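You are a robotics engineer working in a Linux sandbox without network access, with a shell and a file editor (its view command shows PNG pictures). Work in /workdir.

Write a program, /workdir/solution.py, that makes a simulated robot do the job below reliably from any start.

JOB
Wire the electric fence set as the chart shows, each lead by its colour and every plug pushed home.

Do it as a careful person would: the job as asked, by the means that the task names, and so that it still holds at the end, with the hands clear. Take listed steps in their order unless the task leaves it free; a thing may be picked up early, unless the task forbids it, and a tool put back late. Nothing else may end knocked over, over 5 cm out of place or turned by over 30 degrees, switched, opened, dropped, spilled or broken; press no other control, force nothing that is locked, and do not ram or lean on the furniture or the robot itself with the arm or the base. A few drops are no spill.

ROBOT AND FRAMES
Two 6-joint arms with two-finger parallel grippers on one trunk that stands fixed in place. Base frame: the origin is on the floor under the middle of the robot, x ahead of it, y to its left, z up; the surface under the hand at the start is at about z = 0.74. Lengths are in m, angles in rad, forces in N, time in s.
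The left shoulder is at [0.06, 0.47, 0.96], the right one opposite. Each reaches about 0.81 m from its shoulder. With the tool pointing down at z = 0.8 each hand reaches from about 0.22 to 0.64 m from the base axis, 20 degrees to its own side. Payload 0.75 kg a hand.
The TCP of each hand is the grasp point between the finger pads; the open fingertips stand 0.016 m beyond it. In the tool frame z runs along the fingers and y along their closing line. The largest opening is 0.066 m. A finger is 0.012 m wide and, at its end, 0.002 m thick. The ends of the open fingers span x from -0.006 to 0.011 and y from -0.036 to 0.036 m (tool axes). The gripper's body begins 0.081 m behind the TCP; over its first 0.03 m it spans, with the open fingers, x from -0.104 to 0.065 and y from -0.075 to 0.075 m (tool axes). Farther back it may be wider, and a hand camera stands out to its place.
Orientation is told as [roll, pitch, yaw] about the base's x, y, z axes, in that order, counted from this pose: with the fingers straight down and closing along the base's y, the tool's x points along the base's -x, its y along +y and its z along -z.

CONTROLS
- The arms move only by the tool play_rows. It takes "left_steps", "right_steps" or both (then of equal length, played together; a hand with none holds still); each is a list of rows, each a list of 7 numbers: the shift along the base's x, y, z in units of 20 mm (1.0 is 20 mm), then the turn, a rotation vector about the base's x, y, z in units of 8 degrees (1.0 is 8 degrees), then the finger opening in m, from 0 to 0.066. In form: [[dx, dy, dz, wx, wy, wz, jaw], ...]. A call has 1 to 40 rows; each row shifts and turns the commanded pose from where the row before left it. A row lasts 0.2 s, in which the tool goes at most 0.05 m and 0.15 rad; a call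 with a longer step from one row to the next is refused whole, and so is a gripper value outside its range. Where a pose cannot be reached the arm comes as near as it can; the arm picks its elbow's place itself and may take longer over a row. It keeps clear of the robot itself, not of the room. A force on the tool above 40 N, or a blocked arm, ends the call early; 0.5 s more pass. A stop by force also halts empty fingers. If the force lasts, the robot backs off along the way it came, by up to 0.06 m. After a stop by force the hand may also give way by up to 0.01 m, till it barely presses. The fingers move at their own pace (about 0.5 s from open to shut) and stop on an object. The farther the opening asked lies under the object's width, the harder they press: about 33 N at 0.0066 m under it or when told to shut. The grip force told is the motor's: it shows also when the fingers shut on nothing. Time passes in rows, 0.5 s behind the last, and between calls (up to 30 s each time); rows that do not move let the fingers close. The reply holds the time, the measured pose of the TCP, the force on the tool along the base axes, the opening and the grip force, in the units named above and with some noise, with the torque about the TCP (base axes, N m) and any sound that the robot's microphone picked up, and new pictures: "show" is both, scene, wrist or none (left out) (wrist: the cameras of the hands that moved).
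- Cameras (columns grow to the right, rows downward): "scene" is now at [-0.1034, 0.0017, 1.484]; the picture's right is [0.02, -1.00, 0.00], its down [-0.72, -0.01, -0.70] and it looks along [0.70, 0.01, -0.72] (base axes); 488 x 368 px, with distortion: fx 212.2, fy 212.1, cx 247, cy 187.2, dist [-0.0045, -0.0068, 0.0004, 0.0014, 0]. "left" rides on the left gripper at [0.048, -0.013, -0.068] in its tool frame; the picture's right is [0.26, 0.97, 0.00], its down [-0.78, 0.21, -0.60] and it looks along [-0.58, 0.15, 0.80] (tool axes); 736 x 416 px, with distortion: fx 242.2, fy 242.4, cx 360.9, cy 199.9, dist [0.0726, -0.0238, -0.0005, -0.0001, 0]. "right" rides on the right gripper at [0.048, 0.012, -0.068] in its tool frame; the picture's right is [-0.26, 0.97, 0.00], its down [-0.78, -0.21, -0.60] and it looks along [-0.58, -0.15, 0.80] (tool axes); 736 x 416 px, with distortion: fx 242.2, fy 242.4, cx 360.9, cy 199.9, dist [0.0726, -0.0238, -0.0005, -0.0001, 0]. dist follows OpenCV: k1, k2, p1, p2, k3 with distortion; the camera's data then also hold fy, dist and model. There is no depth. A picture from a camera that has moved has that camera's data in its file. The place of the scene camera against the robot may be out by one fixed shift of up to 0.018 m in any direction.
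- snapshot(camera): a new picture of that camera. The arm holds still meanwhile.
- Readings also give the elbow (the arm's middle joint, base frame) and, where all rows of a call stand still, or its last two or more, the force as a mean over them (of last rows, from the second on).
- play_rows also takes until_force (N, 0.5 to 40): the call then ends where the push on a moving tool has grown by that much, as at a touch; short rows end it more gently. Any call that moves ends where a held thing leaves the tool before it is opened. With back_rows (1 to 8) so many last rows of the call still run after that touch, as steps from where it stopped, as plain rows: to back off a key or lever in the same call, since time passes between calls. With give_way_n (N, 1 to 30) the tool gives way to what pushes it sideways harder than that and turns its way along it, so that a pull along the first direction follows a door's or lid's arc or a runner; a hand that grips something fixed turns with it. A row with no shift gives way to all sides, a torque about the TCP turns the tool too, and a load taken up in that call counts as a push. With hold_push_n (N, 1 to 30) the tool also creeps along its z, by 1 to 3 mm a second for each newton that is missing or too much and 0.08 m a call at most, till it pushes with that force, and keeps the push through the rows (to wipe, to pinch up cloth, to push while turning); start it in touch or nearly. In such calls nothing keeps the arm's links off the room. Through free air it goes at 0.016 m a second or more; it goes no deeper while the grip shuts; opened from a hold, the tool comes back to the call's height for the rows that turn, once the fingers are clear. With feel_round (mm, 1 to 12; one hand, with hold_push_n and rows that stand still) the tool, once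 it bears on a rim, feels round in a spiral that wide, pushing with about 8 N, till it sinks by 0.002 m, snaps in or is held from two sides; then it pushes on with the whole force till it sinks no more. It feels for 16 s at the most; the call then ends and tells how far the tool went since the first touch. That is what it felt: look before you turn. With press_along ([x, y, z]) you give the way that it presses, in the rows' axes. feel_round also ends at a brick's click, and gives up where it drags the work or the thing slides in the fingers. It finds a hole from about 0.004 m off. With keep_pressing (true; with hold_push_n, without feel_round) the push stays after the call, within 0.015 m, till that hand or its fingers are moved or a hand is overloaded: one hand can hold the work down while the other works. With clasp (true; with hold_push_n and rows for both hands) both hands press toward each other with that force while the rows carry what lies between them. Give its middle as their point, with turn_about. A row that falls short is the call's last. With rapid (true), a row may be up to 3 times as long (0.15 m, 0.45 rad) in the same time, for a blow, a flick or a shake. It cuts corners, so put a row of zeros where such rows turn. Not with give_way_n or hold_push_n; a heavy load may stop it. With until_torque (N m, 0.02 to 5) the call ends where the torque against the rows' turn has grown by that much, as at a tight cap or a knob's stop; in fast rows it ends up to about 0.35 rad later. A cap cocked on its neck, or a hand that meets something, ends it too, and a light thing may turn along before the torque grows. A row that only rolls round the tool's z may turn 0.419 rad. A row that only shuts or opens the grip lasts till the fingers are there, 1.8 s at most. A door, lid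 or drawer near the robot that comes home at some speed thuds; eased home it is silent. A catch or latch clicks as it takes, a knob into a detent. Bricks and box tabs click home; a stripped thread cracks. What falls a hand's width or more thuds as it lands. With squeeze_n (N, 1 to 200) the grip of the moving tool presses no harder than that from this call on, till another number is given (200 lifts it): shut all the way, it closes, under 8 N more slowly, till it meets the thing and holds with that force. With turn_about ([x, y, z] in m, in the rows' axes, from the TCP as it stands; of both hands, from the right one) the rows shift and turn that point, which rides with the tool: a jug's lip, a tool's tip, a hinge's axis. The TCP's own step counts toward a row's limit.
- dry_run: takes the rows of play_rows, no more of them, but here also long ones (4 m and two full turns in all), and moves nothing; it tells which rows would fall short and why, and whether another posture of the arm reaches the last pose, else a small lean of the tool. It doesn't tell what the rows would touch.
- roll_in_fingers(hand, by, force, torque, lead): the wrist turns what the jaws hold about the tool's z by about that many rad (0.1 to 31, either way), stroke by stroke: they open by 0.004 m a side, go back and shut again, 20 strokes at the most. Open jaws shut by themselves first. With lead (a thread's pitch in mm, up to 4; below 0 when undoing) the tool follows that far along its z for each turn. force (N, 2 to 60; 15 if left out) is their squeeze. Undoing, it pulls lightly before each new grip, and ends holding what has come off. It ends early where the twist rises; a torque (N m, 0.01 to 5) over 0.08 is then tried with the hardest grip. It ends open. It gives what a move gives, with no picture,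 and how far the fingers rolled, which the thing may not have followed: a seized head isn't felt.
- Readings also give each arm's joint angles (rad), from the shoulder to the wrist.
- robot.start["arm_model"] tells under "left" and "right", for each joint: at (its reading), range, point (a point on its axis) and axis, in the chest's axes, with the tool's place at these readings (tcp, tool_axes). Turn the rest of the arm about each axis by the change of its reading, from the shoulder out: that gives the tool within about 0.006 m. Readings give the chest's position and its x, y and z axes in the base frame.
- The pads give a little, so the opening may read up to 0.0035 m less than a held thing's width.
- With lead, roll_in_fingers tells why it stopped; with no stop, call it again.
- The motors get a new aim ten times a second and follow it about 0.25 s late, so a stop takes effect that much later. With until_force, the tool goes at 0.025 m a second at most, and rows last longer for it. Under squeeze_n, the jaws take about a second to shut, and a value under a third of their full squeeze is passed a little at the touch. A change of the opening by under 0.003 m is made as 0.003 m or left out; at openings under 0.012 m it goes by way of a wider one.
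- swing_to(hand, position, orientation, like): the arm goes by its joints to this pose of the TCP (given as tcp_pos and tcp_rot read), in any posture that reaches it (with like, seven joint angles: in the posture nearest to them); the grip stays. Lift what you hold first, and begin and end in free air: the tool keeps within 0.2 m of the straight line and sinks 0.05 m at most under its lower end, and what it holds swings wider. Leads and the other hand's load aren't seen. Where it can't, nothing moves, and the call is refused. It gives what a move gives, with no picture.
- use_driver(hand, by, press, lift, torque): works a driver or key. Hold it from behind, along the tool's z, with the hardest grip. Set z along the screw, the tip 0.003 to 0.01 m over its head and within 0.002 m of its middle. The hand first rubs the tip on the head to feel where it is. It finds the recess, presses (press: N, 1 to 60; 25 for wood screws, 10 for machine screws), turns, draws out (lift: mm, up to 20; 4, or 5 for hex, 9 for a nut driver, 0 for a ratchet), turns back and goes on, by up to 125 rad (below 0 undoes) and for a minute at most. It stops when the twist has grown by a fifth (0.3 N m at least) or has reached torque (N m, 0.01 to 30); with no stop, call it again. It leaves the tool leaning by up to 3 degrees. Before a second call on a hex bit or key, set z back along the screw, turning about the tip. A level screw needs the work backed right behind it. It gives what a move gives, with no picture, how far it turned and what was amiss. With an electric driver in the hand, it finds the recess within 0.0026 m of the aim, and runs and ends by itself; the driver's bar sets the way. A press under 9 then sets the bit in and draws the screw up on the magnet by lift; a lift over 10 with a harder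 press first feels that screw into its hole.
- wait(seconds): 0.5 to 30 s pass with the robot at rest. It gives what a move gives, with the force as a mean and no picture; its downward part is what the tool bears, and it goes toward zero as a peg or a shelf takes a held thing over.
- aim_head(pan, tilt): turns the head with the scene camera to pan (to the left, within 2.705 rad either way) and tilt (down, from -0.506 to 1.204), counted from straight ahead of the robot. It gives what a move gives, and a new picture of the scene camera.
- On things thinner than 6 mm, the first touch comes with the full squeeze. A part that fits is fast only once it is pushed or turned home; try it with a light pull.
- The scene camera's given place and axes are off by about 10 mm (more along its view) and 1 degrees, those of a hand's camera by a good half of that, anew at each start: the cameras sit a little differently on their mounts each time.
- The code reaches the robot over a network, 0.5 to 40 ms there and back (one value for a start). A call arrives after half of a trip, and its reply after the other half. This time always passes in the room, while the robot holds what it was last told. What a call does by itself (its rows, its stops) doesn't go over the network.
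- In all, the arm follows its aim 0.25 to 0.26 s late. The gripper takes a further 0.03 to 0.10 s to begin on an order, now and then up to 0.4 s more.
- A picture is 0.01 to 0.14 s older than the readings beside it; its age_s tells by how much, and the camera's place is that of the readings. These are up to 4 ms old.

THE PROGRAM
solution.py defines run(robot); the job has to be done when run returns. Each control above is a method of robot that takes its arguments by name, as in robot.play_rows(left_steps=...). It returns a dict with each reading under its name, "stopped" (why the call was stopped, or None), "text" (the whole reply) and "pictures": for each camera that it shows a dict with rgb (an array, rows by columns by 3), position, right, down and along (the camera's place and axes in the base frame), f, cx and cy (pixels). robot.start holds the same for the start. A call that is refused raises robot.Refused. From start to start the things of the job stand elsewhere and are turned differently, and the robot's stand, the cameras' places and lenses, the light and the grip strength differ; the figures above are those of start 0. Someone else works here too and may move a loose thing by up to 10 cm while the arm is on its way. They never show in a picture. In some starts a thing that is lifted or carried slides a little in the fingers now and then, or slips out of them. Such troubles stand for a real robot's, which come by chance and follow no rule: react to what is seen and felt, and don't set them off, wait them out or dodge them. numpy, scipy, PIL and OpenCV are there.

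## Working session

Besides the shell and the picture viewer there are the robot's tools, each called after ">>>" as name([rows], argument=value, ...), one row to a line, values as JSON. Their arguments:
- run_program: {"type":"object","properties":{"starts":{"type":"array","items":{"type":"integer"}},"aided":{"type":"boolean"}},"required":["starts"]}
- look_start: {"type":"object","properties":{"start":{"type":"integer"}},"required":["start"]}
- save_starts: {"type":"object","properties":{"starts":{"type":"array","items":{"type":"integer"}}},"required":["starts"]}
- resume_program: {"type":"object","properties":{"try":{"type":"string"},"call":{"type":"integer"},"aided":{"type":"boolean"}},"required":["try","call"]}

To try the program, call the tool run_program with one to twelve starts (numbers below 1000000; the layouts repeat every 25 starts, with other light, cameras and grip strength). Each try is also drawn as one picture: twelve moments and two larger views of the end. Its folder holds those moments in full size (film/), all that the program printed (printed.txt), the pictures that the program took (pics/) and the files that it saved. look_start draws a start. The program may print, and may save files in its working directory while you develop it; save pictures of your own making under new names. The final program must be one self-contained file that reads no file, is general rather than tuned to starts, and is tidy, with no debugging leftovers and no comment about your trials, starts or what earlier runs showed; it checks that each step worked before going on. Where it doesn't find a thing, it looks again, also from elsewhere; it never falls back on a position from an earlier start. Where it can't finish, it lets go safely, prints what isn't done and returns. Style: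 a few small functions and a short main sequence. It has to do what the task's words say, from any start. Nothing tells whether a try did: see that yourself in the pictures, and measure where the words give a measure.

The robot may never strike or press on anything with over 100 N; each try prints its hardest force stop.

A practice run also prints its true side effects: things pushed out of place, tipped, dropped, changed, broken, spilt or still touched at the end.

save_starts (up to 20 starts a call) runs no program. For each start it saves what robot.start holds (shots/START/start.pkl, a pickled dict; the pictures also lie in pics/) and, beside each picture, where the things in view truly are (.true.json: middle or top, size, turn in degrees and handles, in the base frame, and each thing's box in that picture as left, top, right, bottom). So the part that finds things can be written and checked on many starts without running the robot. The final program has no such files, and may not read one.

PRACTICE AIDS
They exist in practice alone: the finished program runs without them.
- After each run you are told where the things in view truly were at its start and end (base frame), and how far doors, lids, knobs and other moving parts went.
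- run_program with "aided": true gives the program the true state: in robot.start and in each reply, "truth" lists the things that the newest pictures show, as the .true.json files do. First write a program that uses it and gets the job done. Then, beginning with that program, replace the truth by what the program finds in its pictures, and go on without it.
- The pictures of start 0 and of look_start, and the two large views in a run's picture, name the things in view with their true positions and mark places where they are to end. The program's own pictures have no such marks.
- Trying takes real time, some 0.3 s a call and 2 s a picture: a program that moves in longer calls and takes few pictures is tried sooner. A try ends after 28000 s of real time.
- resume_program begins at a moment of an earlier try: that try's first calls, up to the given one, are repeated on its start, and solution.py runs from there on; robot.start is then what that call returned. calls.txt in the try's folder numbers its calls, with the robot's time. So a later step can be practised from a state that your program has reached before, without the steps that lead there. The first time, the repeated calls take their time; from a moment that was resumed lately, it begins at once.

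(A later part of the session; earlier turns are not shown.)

```bash
cd /workdir; for s in 13 0; do tail -n +5 runs/019_start$s/log.txt | cut -d' ' -f2- | cut -c1-235; done
```

```text
energizer POWER held [-3.0 -0.2 12.7] 29.5 touch 0.9(-0.7,-1.2) 0.8(-1.0,-0.3) 0.7(-0.3,-1.8) 1.1(-0.1,-2.1) 1.6(0.8,-2.3)
   (0, 0) IN -0.1(-0.5,-0.7) -0.3(-0.6,-0.9) 0.8(0.5,-0.3) 2.3(0.1,1.4) 2.8(-0.3,1.6) 2.4(-0.0,1.3) 3.1(-0.4,2.2)
   (0, 2) IN -0.1(0.9,0.8) 0.6(0.2,2.0) 0.6(0.3,2.0) 1.2(-0.3,1.7) 1.9(0.6,1.6) 1.4(-0.1,2.3) 2.1(0.8,1.4) 2.7(-0.2,1.1) 4.1(0.1,1.3)
   (0, -2) -- -1.0(-1.4,-2.3) -0.2(-0.6,-2.3) -0.6(-1.2,-2.6) -0.9(-0.4,-2.8) -0.7(-0.5,-1.5) -1.1(0.1,-2.7) -0.6(-0.4,-1.8) -0.8(-0.1,-2.4) -0.8(-0.1,-2.4) -0.6(0.0,-2.2) -0.6(0.2,-2.8)
   (1.5, 0) IN 0.3(0.5,0.9) 1.1(1.0,1.4) 1.9(1.1,1.4) 3.5(0.3,1.4)
   (-1.5, 0) IN -0.7(-3.1,-1.2) -0.1(-1.5,-0.7) 1.0(-0.2,0.3) 4.1(-0.3,0.7)
   (3, 0) IN -0.8(2.8,-1.9) -0.9(2.6,-2.0) -0.8(1.9,-0.8) -0.4(3.0,-1.7) 0.7(1.6,2.3) 0.6(1.0,1.8) 2.5(0.1,1.6) 3.5(-0.4,1.0)
   (-3, 0) IN -0.2(-2.9,-0.7) -1.2(-3.7,-0.5) -0.4(-2.7,-0.9) -0.4(-2.7,-0.9) -0.3(-2.7,-0.4) 3.1(0.5,1.1)
panel OUT held [-4.6 -0.5 14.2] 30.6 touch 1.8(-1.3,-0.5) 2.1(-0.9,-0.3) 2.6(1.0,-0.4) 2.6(1.1,-0.4) 2.8(0.8,-0.2)
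   (0, 0) IN 0.3(-1.5,-0.6) 0.5(-0.9,-0.6) 1.4(-0.1,-0.1) 2.3(0.3,1.5) 2.5(0.4,1.7) 2.7(-0.1,2.0) 4.1(-0.5,2.8)
   (0, 2) IN -0.2(-0.8,0.9) 0.7(-0.0,1.4) 2.2(0.5,2.4) 3.0(-0.2,3.0) 2.9(0.1,3.0) 2.7(0.6,2.8) 2.5(0.1,2.8) 3.6(0.3,2.6)
   (0, -2) -- -0.4(1.2,-3.4) -0.3(0.5,-3.2) -0.1(0.5,-3.2) -0.1(0.7,-2.9) -0.2(0.6,-2.9) -0.1(0.2,-2.1) 0.1(0.1,-1.9) -0.4(0.9,-2.2) -0.2(0.1,-2.2) -0.2(0.3,-3.3) 0.7(-0.0,-3.4)
   (1.5, 0) IN 0.0(0.8,-0.5) 0.2(0.9,-0.4) 0.2(0.2,-0.5) 0.2(0.1,-0.4) 2.8(0.2,2.6) 2.9(-0.2,2.8) 4.3(-0.2,2.8)
   (-1.5, 0) IN 0.0(-1.8,0.0) 0.5(-2.4,0.4) 1.0(-1.5,0.6) 0.4(-1.9,0.2) 0.7(-1.2,0.4) 3.1(0.0,3.0)
   (3, 0) IN 0.2(3.1,0.3) -0.4(3.0,-0.7) 0.1(3.4,-0.5) 0.3(2.8,0.3) 0.0(2.6,0.3) 0.5(2.4,0.7) 1.8(1.3,1.4) 3.9(0.4,2.0)
   (-3, 0) -- 0.3(-2.1,-0.1) 0.3(-2.0,-0.3) -0.2(-2.4,-0.7) -0.0(-2.5,-0.7) -0.1(-2.2,-0.1) 0.4(-2.6,0.5) 0.1(-2.7,0.3) 0.5(-2.9,0.6) 0.5(-2.7,0.4) -0.0(-2.3,-1.5) 1.1(-2.2,-0.5)
   * snap  force on the tool passed its limit at 40 N 
  push True 4:3.4(-0.3,2.1) F9 6:3.4(-0.2,2.2) F5 8:3.8(0.3,2.4) F9 10:4.4(-0.1,2.6) F14 12:4.7(0.0,3.0) F21 14:5.4(0.1,2.6) F23 16:5.6(0.1,2.8) F28 18:6.8(-0.4,3.7) F31 20:8.3(-0.3,2.8) F37
red (-108 -81 2) (-102 -169 -0)
  picked r (-102 -169 -0) tilt 30 w 0.012
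energizer FENCE held [-0.8 0.6 14.3] 31.3 touch 0.8(1.0,-0.6) 0.9(-1.4,-3.1) 1.3(-2.0,-3.1) 1.1(-1.9,-3.2) 1.2(-1.7,-3.0)
   (0, 0) IN -0.4(0.1,-0.9) 2.2(-1.2,-0.3) 3.5(-1.0,-0.9)
   (0, 2) IN -0.6(-0.4,1.1) -0.2(-0.3,1.6) 0.4(-0.8,0.9) 0.4(-0.7,0.9) 0.4(-0.7,0.9) 0.4(-0.7,0.9) 0.5(-0.6,1.5) 1.6(-0.9,-0.6) 3.7(-0.8,-0.6)
   (0, -2) IN -0.0(-0.6,-3.5) 0.2(0.9,-3.3) -0.1(1.2,-4.6) -0.7(0.2,-4.8) -0.4(0.2,-2.9) 1.1(-0.7,-1.3) 4.3(-1.0,-0.4)
   (1.5, 0) IN -0.3(1.6,-1.7) 0.0(1.0,-1.6) 0.3(1.3,-1.4) 3.8(-1.2,0.6)
   (-1.5, 0) -- -0.3(-3.0,-2.9) 0.3(-4.2,-3.0) 0.3(-3.1,-2.5) 0.0(-2.9,-2.7) -0.4(-3.2,-3.4) 0.5(-3.7,-2.4) 0.5(-3.7,-2.4) 0.7(-3.4,-2.0) 0.5(-3.7,-3.3) 0.5(-3.7,-3.3) 0.5(-3.7,-3.3)
   (3, 0) -- 0.3(3.6,0.3) 0.2(3.8,-0.9) 0.5(3.6,-1.1) -0.0(4.0,-1.1) 0.5(3.0,0.4) 0.6(3.1,0.7) 0.6(3.0,0.5) 0.4(2.7,-0.8) 0.6(2.7,-0.2) 0.6(2.7,-0.2) 0.2(3.8,-0.9)
   (-3, 0) IN 0.3(-2.3,-0.2) 0.9(-1.9,-0.2) 0.7(-1.6,-0.3) 2.1(-1.1,1.0) 3.0(-0.5,1.2)
   *   force on the tool passed its limit at 40 N 
  push False 4:5.8(-0.1,0.5) F19 6:6.3(0.4,0.8) F8 8:8.2(-0.0,0.0) F20 10:9.1(0.1,0.2) F25 12:9.7(0.6,0.5) F37 14:9.7(0.9,-0.2) F39
real 965 s
energizer POWER held [-0.7 -1.0 12.2] 29.9 touch -2.9(-1.9,-2.6) -2.3(-0.4,-3.4) -2.2(-0.5,-3.1) -2.0(0.3,-3.0) -1.8(0.3,-2.3)
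   (0, 0) IN -0.4(0.1,-1.3) 1.5(0.9,-0.7) 2.9(1.6,0.3) 5.0(1.5,0.1)
   (0, 2) IN -0.6(-0.0,-0.3) 2.0(2.2,0.5) 4.2(1.0,0.7)
   (0, -2) IN -0.7(0.5,-3.9) -0.9(0.4,-3.7) 2.6(1.3,0.3) 4.2(1.6,0.0)
   (1.5, 0) IN -0.8(2.2,-1.5) 1.6(2.0,-0.5) 3.2(1.7,-0.1)
   (-1.5, 0) IN -0.4(-1.0,-2.7) -0.0(-1.1,-1.5) -0.1(-1.0,-2.2) -0.1(-1.3,-1.5) 3.2(1.5,0.8)
   (3, 0) IN -0.3(4.8,-2.6) 0.2(2.7,1.2) 1.2(1.9,1.8) 1.4(1.5,1.7) 1.5(1.7,1.3) 1.6(1.6,1.3) 1.7(1.2,1.4) 3.3(1.4,0.2)
   (-3, 0) -- -0.3(-2.8,-2.6) -0.4(-2.6,-2.0) -0.3(-2.9,-1.3) 0.3(-2.1,-2.4) 0.3(-2.0,-1.2) -0.1(-1.8,-1.5) 0.1(-2.2,-0.8) 0.1(-2.2,-0.8) 0.1(-2.3,-2.0) 0.1(-2.1,-2.0) 0.2(-2.4,-1.6)
panel OUT held [-0.8 -1.0 12.3] 30.0 touch -1.1(-2.4,-2.7) -0.9(-3.1,1.3) -0.6(-1.4,0.9) -1.0(-1.4,0.8) -0.7(-1.4,1.0)
   (0, 0) IN -0.3(-1.5,-0.6) 1.5(-0.4,0.4) 1.3(0.4,-0.0) 2.7(1.0,1.1) 2.4(-0.1,1.3) 3.0(1.2,1.2) 4.3(0.8,1.3)
   (0, 2) IN -0.6(-0.6,0.7) 0.9(1.4,1.0) 1.4(1.7,1.4) 1.4(0.7,2.2) 1.0(0.9,2.4) 0.5(0.7,2.2) 1.1(0.6,2.8) 1.6(1.0,1.6) 3.7(1.0,1.2)
   (0, -2) IN -0.5(0.5,-3.8) -0.2(0.8,-2.3) 0.6(1.0,-0.9) 0.4(0.8,-1.0) 1.5(1.0,0.3) 3.0(0.8,1.2)
   (1.5, 0) IN 1.2(1.4,-0.2) 0.7(1.6,-0.3) 1.3(0.7,0.2) 3.1(1.2,1.6)
   (-1.5, 0) IN 0.6(-1.7,0.4) 0.4(-2.2,0.2) 2.0(0.2,0.8) 3.6(0.4,1.8)
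   (3, 0) IN 0.0(2.6,-0.2) 0.5(2.5,0.2) 0.9(2.4,0.4) 1.4(1.3,1.6) 1.8(1.6,1.6) 1.5(1.9,1.4) 2.0(1.2,1.9) 2.2(1.0,1.5) 4.3(0.7,1.6)
   (-3, 0) IN -0.0(-3.2,-0.2) 0.3(-1.8,0.3) 0.8(-1.2,0.5) 1.5(-0.4,1.1) 2.9(0.8,1.3) 2.9(-0.0,2.0) 4.5(0.8,2.0)
  push True 4:3.1(0.6,2.2) F12 6:3.4(1.3,2.1) F7 8:4.0(0.8,2.4) F9 10:4.4(0.9,2.5) F11 12:5.3(0.6,3.8) F22 14:6.5(1.2,3.0) F22 16:8.7(1.3,2.6) F24
red (-129 -57 51) (-53 -155 32)
  picked r (-129 -57 51) tilt 30 w 0.0118
energizer FENCE held [0.2 0.9 14.3] 30.7 touch 2.1(-0.2,-0.9) 2.3(0.5,-0.5) 2.5(0.2,-1.6) 2.6(-0.5,-1.9) 2.4(-0.5,-2.0)
   (0, 0) IN 0.8(1.4,0.3) 2.5(-1.0,-0.4) 3.6(-0.3,0.3)
   (0, 2) IN 0.4(-0.3,1.5) 0.9(0.3,1.2) 0.9(0.3,1.2) 1.1(0.0,1.1) 0.4(0.4,1.0) 0.7(0.4,1.1) 1.4(-0.4,1.8) 2.2(-0.4,0.7) 2.9(-0.4,0.3) 5.3(-0.5,0.6)
   (0, -2) IN 0.1(1.3,-2.4) -0.4(1.2,-3.7) -0.1(1.8,-3.2) 0.2(0.4,-2.5) 2.2(-0.6,0.0) 4.9(-0.4,1.0)
   (1.5, 0) -- -0.2(1.1,-1.2) 0.5(2.1,-0.8) 0.3(2.6,-1.2) 0.3(2.6,-1.2) 0.2(2.2,-1.3) 0.3(1.4,-0.9) 0.3(1.4,-0.9) 0.7(1.9,-0.1) 0.3(2.4,-0.4) 0.5(1.9,-0.3) 0.4(3.0,-1.1)
   (-1.5, 0) IN 0.6(-2.7,0.3) 1.2(-1.9,0.9) 1.6(-0.3,0.3) 1.8(-1.0,0.1) 1.9(-0.6,0.2) 1.9(-0.7,0.2) 1.9(-0.7,0.2) 3.4(-1.0,1.1)
   (3, 0) -- 0.5(2.9,-0.4) 0.4(3.5,-1.1) 0.3(3.9,-1.2) -0.2(3.7,-1.3) 0.1(2.5,-0.4) 0.1(3.0,0.8) 0.4(2.6,0.7) 0.2(2.7,0.6) 0.2(3.9,-0.3) 0.7(4.6,-0.7) 0.4(4.3,-1.7)
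   (-3, 0) IN -0.3(-3.8,-0.6) 0.5(-3.8,-0.7) -0.1(-2.5,-0.6) 0.4(-3.3,-0.8) -0.2(-3.1,-0.9) 0.1(-3.7,1.8) 0.7(-4.1,2.0) 1.0(-3.7,1.9) 2.8(-0.7,1.0) 4.4(-0.0,0.7)
   *   force on the tool passed its limit at 40 N 
  push False 4:3.3(-0.8,0.7) F6 6:3.2(-1.1,0.7) F10 8:3.7(-0.5,0.9) F11 10:4.3(0.1,0.6) F21 12:7.1(-0.6,1.5) F16 14:7.6(0.2,0.8) F37 16:8.0(0.6,1.4) F34 18:8.0(1.5,1.5) F36 20:8.8(1.5,0.5) F39
real 883 s
```

```bash
cd /workdir; ls; ls dev dev/src; wc -l dev/src/*; cat dev/build.sh
```

```text
dev
pics
runs
shots
solution.py
start0
view
dev:
__pycache__
arm.py
ba.pkl
ba.py
ba2.py
build.sh
calheld.py
core.py
dbg.py
det.pkl
det.py
ekf.py
exp1.py
fing.pkl
fingfit.py
geo.py
kin.py
lin.pkl
mont.py
ortho.png
ortho.py
plot.py
r12.pkl
rb.py
replay12.py
ring.py
sfm.pkl
sfm.py
show.py
src
src_015
tfind.py
theld.py
tik.py
tips.py
tk.py
tmove.py
tplan.py
tplug.py
tpush.py
vis.py
wrap.py

dev/src:
p1_geometry.py
p2_vision.py
p3_arm.py
p4_board.py
p5_job.py
   95 dev/src/p1_geometry.py
  149 dev/src/p2_vision.py
  128 dev/src/p3_arm.py
   82 dev/src/p4_board.py
  325 dev/src/p5_job.py
  779 total
#!/bin/sh
cd /workdir; cat dev/src/p*.py > dev/core.py
```

```bash
cd /workdir; cat dev/src/p1_geometry.py dev/src/p3_arm.py
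```

```text
"""Wires the electric fence set: each lead's two plugs go into the sockets that the chart names."""
import contextlib
import itertools

import cv2
import numpy as np
from scipy.optimize import minimize
from scipy.spatial.transform import Rotation

# The sockets from left to right, with their places along the row of devices.
SOCKETS = {"panel OUT": 0.370, "battery CHARGE": 0.240, "battery LOAD": 0.170, "energizer POWER": 0.060,
           "energizer GROUND": 0.0, "energizer FENCE": -0.060, "arrester IN": -0.165, "arrester OUT": -0.225,
           "tester FENCE": -0.330, "tester GROUND": -0.390}
CHART = {"yellow": ("panel OUT", "battery CHARGE"), "black": ("battery LOAD", "energizer POWER"),
         "red": ("energizer FENCE", "arrester IN"), "blue": ("arrester OUT", "tester FENCE"),
         "green": ("energizer GROUND", "tester GROUND")}
TABLE_Z, PLUG_Z, SOCKET_Z = 0.740, 0.746, 0.792
BODY, PINS = 0.028, {"yellow": 0.010, "black": 0.010, "red": 0.014, "blue": 0.014, "green": 0.014}
WOOD = np.array([200.0, 165.0, 115.0])
DOWN = np.diag([-1.0, 1.0, -1.0, 1.0])
JOINTS = [0, 1, 3, 4, 5, 6]
OPEN, NARROW, SNUG, HELD = 0.066, 0.026, 0.019, 0.012
# A finger's outline near its end, in the tool frame, y counted outward from its pad.
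FINGER = np.array([[-0.0104, 0, -0.034], [-0.0017, 0, 0.016], [0.009, 0, 0.016], [0.018, 0.025, -0.034]])
ROW = np.array([0.02] * 3 + [np.radians(8)] * 3)
TRAVEL_Z = 0.875
GRIP_Z = 0.013
# For each joint: its limits, how far it sags and sticks behind its aim (rad), and its stiffness (N m per rad).
LOWEST, HIGHEST = np.array([-0.8, -1.5, 0.4, -3.0, 0.1, -3.02]), np.array([2.2, 1.2, 2.9, 3.0, 2.17, 3.02])
SAG, FRICTION = np.array([0, -16, -7, 0, 0, 0]) / 1000, np.array([2.7, 12, 7.5, 4.5, 3.5, 3.5]) / 1000
STIFFNESS, WAIST_TORQUE = np.array([43, 265, 227, 78, 37, 10.4]), 4.7


class Trouble(Exception):
    """A step did not work."""


# ---------------------------------------------------------------- geometry

def pose(shift=(0, 0, 0), turn=(0, 0, 0)):
    matrix = np.eye(4)
    matrix[:3, :3] = cv2.Rodrigues(np.array(turn, float))[0]
    matrix[:3, 3] = shift
    return matrix


HOVER = pose([-0.018, 0, -0.059])


def carry(frame, points):
    return points @ frame[:3, :3].T + frame[:3, 3]


def gap(start, end):
    """The shift and the turn that lead from one pose to another."""
    return np.r_[end[:3, 3] - start[:3, 3], Rotation.from_matrix(end[:3, :3] @ start[:3, :3].T).as_rotvec()]


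def distance(start, end):
    return np.linalg.norm(end[:3, 3] - start[:3, 3])


def leaning(tilt, roll=0.0):
    """The tool's orientation with its fingers tilted forward, then rolled about the forward axis."""
    return pose(turn=[np.radians(roll), 0, 0]) @ pose(turn=[0, -np.radians(tilt), 0]) @ DOWN


def plane(xs, ys, zs):
    return np.stack(np.meshgrid(xs, ys, zs, indexing="ij"), -1).squeeze()


class View:
    """A picture and the pose of its camera."""

    def __init__(self, picture):
        self.rgb = picture["rgb"]
        self.focal = np.array([picture["f"], picture["fy"]])
        self.centre = np.array([picture["cx"], picture["cy"]])
        self.dist = picture["dist"]
        axes = np.transpose([picture["right"], picture["down"], picture["along"]])
        self.camera = pose(picture["position"], Rotation.from_matrix(axes).as_rotvec())

    def project(self, points, camera=None):
        camera = self.camera if camera is None else camera
        local = (points - camera[:3, 3]) @ camera[:3, :3]
        depth = np.maximum(local[..., 2], np.hypot(local[..., 0], local[..., 1]) / 2 + 1e-9)
        a, b = local[..., 0] / depth, local[..., 1] / depth
        k1, k2, p1, p2, k3 = self.dist
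        r = a * a + b * b
        gain = 1 + r * (k1 + r * (k2 + r * k3))
        bent = [a * gain + 2 * p1 * a * b + p2 * (r + 2 * a * a), b * gain + 2 * p2 * a * b + p1 * (r + 2 * b * b)]
        return np.stack(bent, -1) * self.focal + self.centre

    def sample(self, image, points):
        return cv2.remap(image, self.project(points).astype("f4"), None, cv2.INTER_LINEAR)


# ---------------------------------------------------------------- the arms

class Arm:
    """One arm. Its poses are true ones: the readings, mended by the errors that the pictures have shown."""

    def __init__(self, robot, side):
        model, chest = robot.start["arm_model"][side], np.array(robot.start["chest position"])
        self.robot, self.side, self.sign = robot, side, 1 if side == "left" else -1
        self.zero, self.axes = np.array(model["at"])[JOINTS], np.array(model["axis"])[JOINTS]
        self.pivots = np.array(model["point"])[JOINTS] + chest
        self.rest = pose(model["tcp"] + chest, Rotation.from_matrix(np.transpose(model["tool_axes"])).as_rotvec())
        self.read(robot.start)
        self.command, self.jaw, self.error, self.heard = self.rest, OPEN, np.zeros(15), ""
        self.sag, self.friction, self.shadows = SAG.copy(), FRICTION.copy(), {}
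        self.told_mount = np.linalg.inv(self.chain(self.q)[0]) @ View(robot.start["pictures"][side]).camera
        self.mount = self.told_mount

    def read(self, reply):
        self.q = np.array(reply[self.side + "_joint angles"])[JOINTS]
        self.width = reply[self.side + "_width"]

    def chain(self, q):
        """The tool's pose and its Jacobian by the arm's model."""
        frame, axes, pivots = np.eye(4), [], []
        for axis, pivot, angle in zip(self.axes, self.pivots, q - self.zero):
            axes.append(frame[:3, :3] @ axis)
            pivots.append(carry(frame, pivot))
            frame = frame @ pose(pivot, axis * angle) @ pose(-pivot)
        frame = frame @ self.rest
        return frame, np.r_[np.cross(axes, frame[:3, 3] - pivots).T, np.transpose(axes)]

    def tool(self, q=None, error=None):
        q, error = self.q if q is None else q, self.error if error is None else error
        return pose(error[6:9]) @ self.chain(q + error[:6])[0] @ pose(error[9:12], error[12:])

    def look(self):
        """A new picture with its camera's true pose; the told pose is finer than the joint readings."""
        view = View(self.robot.snapshot(camera=self.side)["pictures"][self.side])
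        frame, jacobian = self.chain(self.q)
        miss = gap(frame, view.camera @ np.linalg.inv(self.told_mount))
        view.q = self.q + np.linalg.solve(jacobian.T @ jacobian + 1e-4 * np.eye(6), jacobian.T @ miss)
        view.camera = self.tool(view.q) @ self.mount
        return view

    def solve(self, target, spare=0.0):
        """The joint angles for a pose, or None where they come too near their limits."""
        x, y, _ = carry(target, np.array([0, 0, -0.2])) - self.pivots[0]
        q = np.array([-self.sign * np.arctan2(y, x), 0.5, 1.4, 0, 1.0, 0])
        q[5] = self.sign * gap(self.tool(q), target)[5]
        for _ in range(40):
            miss, jacobian = gap(self.tool(q), target), self.chain(q + self.error[:6])[1]
            step = np.linalg.solve(jacobian.T @ jacobian + 1e-5 * np.eye(6), jacobian.T @ miss)
            q += step / max(1, 2 * np.abs(step).max())
            if q[4] + self.error[4] < 0:
                q[3:] = q[3] + np.pi, -q[4] - 2 * self.error[4], q[5] + np.pi
            if np.abs(miss).max() < 2e-5:
                q = (q + np.pi) % (2 * np.pi) - np.pi
                return q if np.all((q > LOWEST + spare) & (q < HIGHEST - spare)) else None
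        return None

    def reaches(self, *targets):
        return all(self.solve(target, 0.04) is not None for target in targets)

    def path(self, goal, stride):
        """Joint angles that take the fingers straight to a goal while the wrist turns evenly."""
        start, end = self.tool()[:3, 3], self.tool(goal)[:3, 3]
        count = int(max(np.linalg.norm(end - start) / stride, np.abs(goal - self.q).sum() / 0.13)) + 1
        way = np.linspace(self.q, goal, count + 1)
        for q, point in zip(way, np.linspace(start, end, count + 1)):
            for _ in range(3):
                q[:3] += np.linalg.solve(self.chain(q)[1][:3, :3], point - self.tool(q)[:3, 3])
        return way

    def play(self, aims):
        frames, rows = [self.command] + [self.chain(aim)[0] for aim in aims], []
        for shift in itertools.starmap(gap, zip(frames, frames[1:])):
            parts = int(max(np.linalg.norm(shift[:3]) / 0.048, np.linalg.norm(shift[3:]) / 0.145)) + 1
            rows += [[*(shift / parts / ROW).tolist(), self.jaw]] * parts
        for first in range(0, len(rows), 40):
            reply = self.robot.play_rows(**{self.side + "_steps": rows[first:first + 40]})
            self.read(reply)
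            self.heard += str(reply.get("heard", ""))
            if reply["stopped"] or "out of reach" in reply["text"]:
                self.command = self.chain(self.q + SAG)[0]
                raise Trouble(reply["stopped"] or "a pose is out of reach")
        self.command = frames[-1]

    def move(self, target, stride=0.03, push=None, slack=0.001):
        """Goes to a pose, aiming past the joints' friction. In touch, push is the force to add to that."""
        goal = self.solve(target)
        if goal is None:
            raise Trouble("a pose is out of reach")
        way = self.path(goal, stride)
        heading = np.sign(np.diff(way, axis=0)) * (np.ptp(way, axis=0) > slack)
        aims = way[1:] + self.sag + heading * self.friction
        if push is None:
            self.play([*aims, aims[-1], goal + self.sag])
            miss = np.clip(goal - self.q, -0.012, 0.012) * np.abs(heading[-1])
            self.sag += 0.4 * miss
            self.friction = np.clip(self.friction + 0.1 * heading[-1] * miss, 0.4 * FRICTION, 1.4 * FRICTION)
        else:
            self.play(aims + self.chain(goal)[1].T @ push / STIFFNESS)

    def hop(self, target):
        """Goes to a pose by way of a safe height."""
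        for frame in (self.tool(), target):
            raised = pose([0, 0, TRAVEL_Z - frame[2, 3]]) @ frame
            if frame[2, 3] < TRAVEL_Z - 0.015 and self.solve(raised) is not None:
                self.move(raised)
        self.move(target)

    def grip(self, jaw):
        self.jaw = jaw
        self.play([self.q + self.sag] * 3)

    def is_parked(self):
        return distance(self.tool(), pose([0.33, 0.47 * self.sign, 1.0])) < 0.05

    def park(self):
        """Takes the hand up and to its own side."""
        place = [0.33, 0.47 * self.sign, 1.0]
        if not self.is_parked():
            if self.tool()[2, 3] < 0.94:
                self.hop(pose([0.33, np.clip(self.tool()[1, 3] * self.sign, 0.1, 0.47) * self.sign, 0.96]) @ DOWN)
            self.read(self.robot.swing_to(hand=self.side, position=place, orientation=[0, 0, 0]))
            self.command = pose(place) @ DOWN
```

```bash
cd /workdir; cat dev/src/p5_job.py
```

```text
# ---------------------------------------------------------------- finding

def take_turn(arm, board):
    for other in board.arms:
        if other is not arm:
            other.park()


def nearest_arm(board, along):
    """Gives the turn to the arm on whose side a place along the row is."""
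    arm = max(board.arms, key=lambda arm: arm.sign * (along + board.state[1]) + 0.1 * (not arm.is_parked()))
    take_turn(arm, board)
    return arm


def lookout(arm, board, back, along, height, tilt, yaw=0):
    """Takes the hand to a place in front of the devices, or to one near it, and takes a picture."""
    for outward, steeper in itertools.product((0, 0.05, -0.05, 0.1), (0, 10)):
        target = board.frame() @ pose([-back, along + outward * arm.sign, height - SOCKET_Z], [0, 0, np.radians(yaw)])
        target = target @ leaning(tilt - steeper)
        if arm.reaches(target):
            arm.hop(target)
            return arm.look()
    raise Trouble("no place to look from")


def survey(arm, board):
    """Learns where the arm's fingers show in its camera and where the sockets are; notes the plugs that it sees."""
    def tour(jaw, *places):
        arm.jaw = jaw
        views = [lookout(arm, board, back, along * arm.sign, height, tilt, yaw * arm.sign)
                 for back, along, height, tilt, yaw in places]
        arm.shadows[jaw] = finger_shadow(views)
        return views

    take_turn(arm, board)
    wide = tour(OPEN, (0.17, 0.3, 0.91, 0, 0), (0.15, 0.3, 0.88, 25, 0), (0.15, 0.18, 0.88, 20, 0), (0.15, 0.06, 0.88, 25, 0))
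    arm.mount = fit_mount(wide[0], arm.mount, arm.shadows[OPEN])
    if len(board.update(arm, wide, (0.75, 0.87, 1, 1.15, 1.33))) < 5:
        raise Trouble("the sockets were not found")
    tour(HELD, (0.17, 0.06, 0.865, 0, 0), (0.17, 0.12, 0.865, 0, 0))
    narrow = tour(NARROW, (0.08, 0.06, 0.865, 20, 40), (0.16, 0.18, 0.9, 0, 0), (0.08, 0.3, 0.865, 20, -45))
    board.update(arm, narrow)
    for view, colour in itertools.product(wide + narrow, CHART):
        shadow = arm.shadows[OPEN if view in wide else NARROW]
        board.plugs[colour] = distinct(board.plugs[colour] + find_plugs(view, colour, board.frame(), shadow))


def search(board, colour, names, yaw):
    """Looks over the table, first where it last saw them, till it has seen a loose plug for each named socket."""
    hints = [board.local(plug)[:2] for plug in board.plugs[colour]]
    middle = np.mean(hints or [[-0.1, SOCKETS[names[0]]]], 0)
    grid = sorted(itertools.product((-0.07, -0.17), np.arange(-0.48, 0.5, 0.12)),
                  key=lambda place: np.linalg.norm(place - middle))
    plugs = []
    for x, y in hints + grid[:10]:
        if len(plugs) < len(names) and all(distance(plug, board.lying(x, y)) > 0.02 for plug in plugs):
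            with contextlib.suppress(Trouble):
                arm = nearest_arm(board, y)
                view = lookout(arm, board, 0.03 - x, y, 0.91, 15, yaw)
                board.update(arm, [view])
                plugs = distinct(plugs + find_plugs(view, colour, board.frame(), arm.shadows[NARROW]))
    if not plugs:
        raise Trouble("no loose plug was found")
    board.plugs[colour] = plugs
    return plugs


# ---------------------------------------------------------------- choosing

def can_grip(arm, board, tool):
    return board.is_clear(tool) and arm.reaches(tool, tool @ HOVER)


def approach(arm, socket, grip):
    """The roll of a plug with which the arm can push it into a socket, or None."""
    for roll in np.radians([0, 15, -15, 30, -30]):
        if arm.reaches(*[socket @ pose([x, 0, 0], [roll, 0, 0]) @ grip for x in (-0.01, -0.095)]):
            return pose(turn=[roll, 0, 0])
    return None


def pairings(board, plugs, names):
    """The pairs of a plug and a socket, first those that leave the lead's other plug lying free and at rest."""
    def cost(pair):
        start, end = board.local(pair[0])[1], SOCKETS[pair[1]]
        total = abs(end - start)
        for other in [board.local(plug)[1] for plug in plugs[:2] if plug is not pair[0]]:
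            total += 2 * max(0, 0.08 - np.sign(start - other) * (end - other))
            total += 0.3 * sum(abs(SOCKETS[name] - other) for name in names if name != pair[1])
        return total

    return sorted(itertools.product(plugs[:len(names)], names), key=cost)


def direct_grip(board, plug, name, along):
    """An arm and a grip that take a plug from where it lies into a socket, or None."""
    socket = board.socket(name)
    for arm, tilt in itertools.product(sorted(board.arms, key=lambda arm: -arm.sign * socket[1, 3]), (30, 35, 25)):
        grip = pose([along, 0, GRIP_Z]) @ leaning(tilt)
        if can_grip(arm, board, plug @ grip) and approach(arm, socket, grip) is not None:
            return arm, grip
    return None


def detour(board, plug, name, along):
    """An arm, a grip and a place with which an awkward plug can be laid better for its socket."""
    _, y, yaw = board.local(plug)
    others = [other for plugs in board.plugs.values() for other in plugs if other is not plug]
    places = [board.lying(-0.1, SOCKETS[name] + rest * (y - SOCKETS[name]), left * yaw)
              for left, rest in itertools.product((0, 0.4, 0.7), (0.2, 0.4, 0.6, 0.8))]
    places.sort(key=lambda place: any(distance(place, other) < 0.04 for other in others))
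    for skew, back, roll, turn, tilt in itertools.product((0, 25, -25, 40, -40), (along, -0.018), (0, 20, -20), (0, 180), (15, 30, 0)):
        grip = pose([back, 0, GRIP_Z + 0.002 * bool(roll)], [0, 0, np.radians(turn + skew)]) @ leaning(tilt, roll)
        for arm in board.arms:
            if can_grip(arm, board, plug @ grip):
                for place in places:
                    if can_grip(arm, board, place @ grip):
                        return arm, grip, place
    raise Trouble("the plug lies out of reach")


# ---------------------------------------------------------------- handling

def pick_up(arm, board, colour, plug, grip):
    """Grips a plug by its sides and lifts it."""
    take_turn(arm, board)
    arm.hop(plug @ grip @ HOVER)
    for _ in range(4):
        expected = plug
        seen = find_plugs(arm.look(), colour, board.frame(), arm.shadows[NARROW])
        plug = min(seen, key=lambda each: distance(each, expected), default=None)
        if plug is None or distance(plug, expected) > 0.03 or abs(gap(plug, expected)[5]) > 0.8:
            raise Trouble("the plug is not where it was")
        if distance(plug, expected) < 0.008 and abs(gap(plug, expected)[5]) < 0.15:
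            break
        arm.move(plug @ grip @ HOVER)
    arm.jaw = SNUG
    for height in (0.025, 0.018, 0.016, 0.014):
        arm.move(pose([0, 0, height]) @ plug @ grip, 0.015)
        if height < 0.02 and abs((np.linalg.inv(plug @ grip) @ arm.tool())[1, 3]) < 0.0012:
            break
    arm.move(plug @ grip, 0.005, np.zeros(6))
    arm.grip(0.0)
    arm.move(pose([0, 0, 0.06]) @ plug @ grip, 0.015)
    if arm.width < 0.003:
        raise Trouble("the fingers missed the plug")


def lay_down(arm, tool):
    """Lays what the hand holds on the table."""
    arm.hop(pose([0, 0, 0.004]) @ tool)
    let_go(arm)


def let_go(arm):
    arm.grip(NARROW)
    arm.move(pose([-0.012, 0, 0.045]) @ arm.tool(), 0.015)


def recover(arm, board):
    """After a step that failed: lowers what the hand holds to the table and opens the hand."""
    with contextlib.suppress(Trouble):
        if arm.jaw == 0 and arm.width > 0.003:
            tool = pose([min(0, -0.08 - board.local(arm.tool())[0]), 0, 0]) @ arm.tool()
            arm.move(tool, 0.015)
            arm.move(pose([0, 0, PLUG_Z + GRIP_Z + 0.006 - tool[2, 3]]) @ tool, 0.015)
    with contextlib.suppress(Trouble):
        if arm.jaw != NARROW:
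            let_go(arm)


def measure_hold(arm, board, colour, name, grip):
    """The tool's pose from the tip of the held plug's pin, by two pictures of the plug against the table."""
    places = [board.socket(name) @ pose([-0.125, side, 0.04]) @ leaning(5) for side in (0.015, -0.015)]
    views = []
    for step, place in zip((arm.hop, arm.move), places):
        step(place)
        views.append(arm.look())
    score = np.minimum(*[colour_score(view, colour) for view in views]) * (arm.shadows[HELD] < 0)
    tool = arm.tool(views[1].q)
    plug, contrast = fit_plug(views[1], score, tool @ np.linalg.inv(grip), [0.003, 0.0007, 0.0015, 0, 0.03, 0], 15)
    if contrast < 0.5 or not 0.0095 < arm.width < 0.0145:
        raise Trouble("the plug is not square in the fingers")
    return np.linalg.inv(plug @ pose([BODY / 2 + PINS[colour], 0, 0])) @ tool


# ---------------------------------------------------------------- plugging in

def tip_at(arm, socket, hold):
    return (np.linalg.inv(socket) @ arm.tool() @ np.linalg.inv(hold))[:3, 3]


def press(arm, socket, hold, force):
    """Presses along the pin from where it is. What the waist cannot give comes from pressing outward from it."""
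    x, y, _ = socket[:3, 3] - arm.pivots[0]
    push = force * socket[:3, 0]
    waist = x * push[1] - y * push[0]
    push[1] += (np.clip(waist, -WAIST_TORQUE, WAIST_TORQUE) - waist) / x
    target = socket @ pose(tip_at(arm, socket, hold) + [0.002 * np.sign(force), 0, 0]) @ hold
    arm.move(target, 0.001, np.r_[push, np.cross(carry(socket, np.array([0.003, 0, 0])) - target[:3, 3], push)])


def probe(arm, spot, hold, strongest):
    """Sets the pin on a spot of the face and presses lightly; returns how deep it has gone."""
    for deep in (-0.013, -0.009, -0.007, -0.006, -0.005, -0.004):
        arm.move(spot @ pose([deep, 0, 0]) @ hold, 0.015)
        if deep > -0.01 and np.linalg.norm(tip_at(arm, spot, hold)[1:]) < 0.0009:
            break
    arm.move(spot @ pose([0.003, 0, 0]) @ hold, 0.003, np.zeros(6))
    for force in range(2, strongest + 1, 2):
        press(arm, spot, hold, force)
    return tip_at(arm, spot, hold)[0]


def feel_hold(arm, socket, hold):
    """Mends the hold by a touch above the socket; the pictures leave it unsure along their line of sight."""
    deep = probe(arm, socket @ pose([0, 0, 0.007]), hold, 4)
    sight = [-0.02, 0, 0] - (hold @ arm.mount)[:3, 3]
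    return pose(np.r_[deep, 0.8 * np.clip(deep, -0.005, 0.005) * sight[1:] / sight[0]]) @ hold


def push_home(arm, socket, hold):
    """Pushes the started plug harder and harder, with a fresh grip where it sticks; tells whether it snapped home."""
    for strongest in (16, 22, 22, 26):
        with contextlib.suppress(Trouble):
            for force in range(8, strongest + 1, 2):
                if "snap" not in arm.heard:
                    press(arm, socket, hold, force)
        press(arm, socket, hold, 0)
        if "snap" in arm.heard:
            return True
        tip = tip_at(arm, socket, hold)
        if tip[0] > 0.005:
            hold = pose([0, 0, 0.009 - hold[2, 3]]) @ hold
            arm.grip(SNUG)
            arm.move(socket @ pose(tip) @ hold)
            arm.grip(0.0)
    for force in range(2, 14, 2):
        if tip_at(arm, socket, hold)[0] > 0:
            press(arm, socket, hold, -force)
    return False


def plug_in(arm, board, colour, name, grip):
    """Takes the held plug to a socket, pushes it home and lets go."""
    roll = approach(arm, board.socket(name), grip)
    for misses in ([(0, 0), (0, -2), (0, 2)], [(0, 0), (2, 0), (-2, 0)]):
        hold = measure_hold(arm, board, colour, name, grip)
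        for side in (0.03, -0.03):
            arm.move(board.socket(name) @ pose([-0.018, side, 0.045]) @ roll @ hold)
            board.update(arm, [arm.look()])
        hold = feel_hold(arm, board.socket(name) @ roll, hold)
        for sideways, up in misses:
            socket, arm.heard = board.socket(name) @ pose([0, sideways / 1000, up / 1000]) @ roll, ""
            if probe(arm, socket, hold, 8) > 0.0025:
                if not push_home(arm, socket, hold):
                    raise Trouble("the plug would not go home")
                board.wired.add(name)
                return let_go(arm)
        arm.move(board.socket(name) @ pose([-0.02, 0, 0]) @ roll @ hold)
    raise Trouble("the pin did not find the socket")


# ---------------------------------------------------------------- the job

def advance(board, colour, names, attempt):
    """Puts one plug of a lead into one of the named sockets, or else lays it so that this can be done."""
    along = (-0.003, -0.003, 0.002, -0.007)[attempt % 4]
    pairs = pairings(board, search(board, colour, names, (0, 0, 25, -25)[attempt % 4]), names)
    for plug, name in pairs[:2]:
        way = direct_grip(board, plug, name, along)
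        if way:
            arm, grip = way
            pick_up(arm, board, colour, plug, grip)
            board.plugs[colour] = [other for other in board.plugs[colour] if other is not plug]
            return plug_in(arm, board, colour, name, grip)
    plug, name = pairs[0]
    arm, grip, place = detour(board, plug, name, along)
    pick_up(arm, board, colour, plug, grip)
    board.plugs[colour] = [place if other is plug else other for other in board.plugs[colour]]
    return lay_down(arm, place @ grip)


def wire(board, colour):
    for attempt in range(10):
        names = [name for name in CHART[colour] if name not in board.wired]
        if not names:
            break
        try:
            advance(board, colour, names, attempt)
        except Trouble as trouble:
            print(f"{colour} lead: {trouble}")
            for arm in board.arms:
                recover(arm, board)


def inspect(board):
    """Looks along the row: a socket whose ring shows has lost its plug."""
    for along in (-0.36, -0.2, -0.03, 0.11, 0.3):
        with contextlib.suppress(Trouble):
            arm = nearest_arm(board, along)
            board.wired -= set(board.update(arm, [lookout(arm, board, 0.07, along, 0.9, 20)]))


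def run(robot):
    arms = [Arm(robot, "left"), Arm(robot, "right")]
    for arm in arms:
        arm.park()
    board = Board(arms, locate_board(View(robot.aim_head(pan=0.0, tilt=0.85)["pictures"]["scene"])))
    for arm in arms[::-1]:
        survey(arm, board)
    for _ in range(1):
        for colour in CHART:
            wire(board, colour)
        inspect(board)
        if len(board.wired) == len(SOCKETS):
            break
    for arm in arms:
        arm.park()
    for colour, names in CHART.items():
        for name in set(names) - board.wired:
            print(f"Not done: the {colour} lead is not in {name}.")
```

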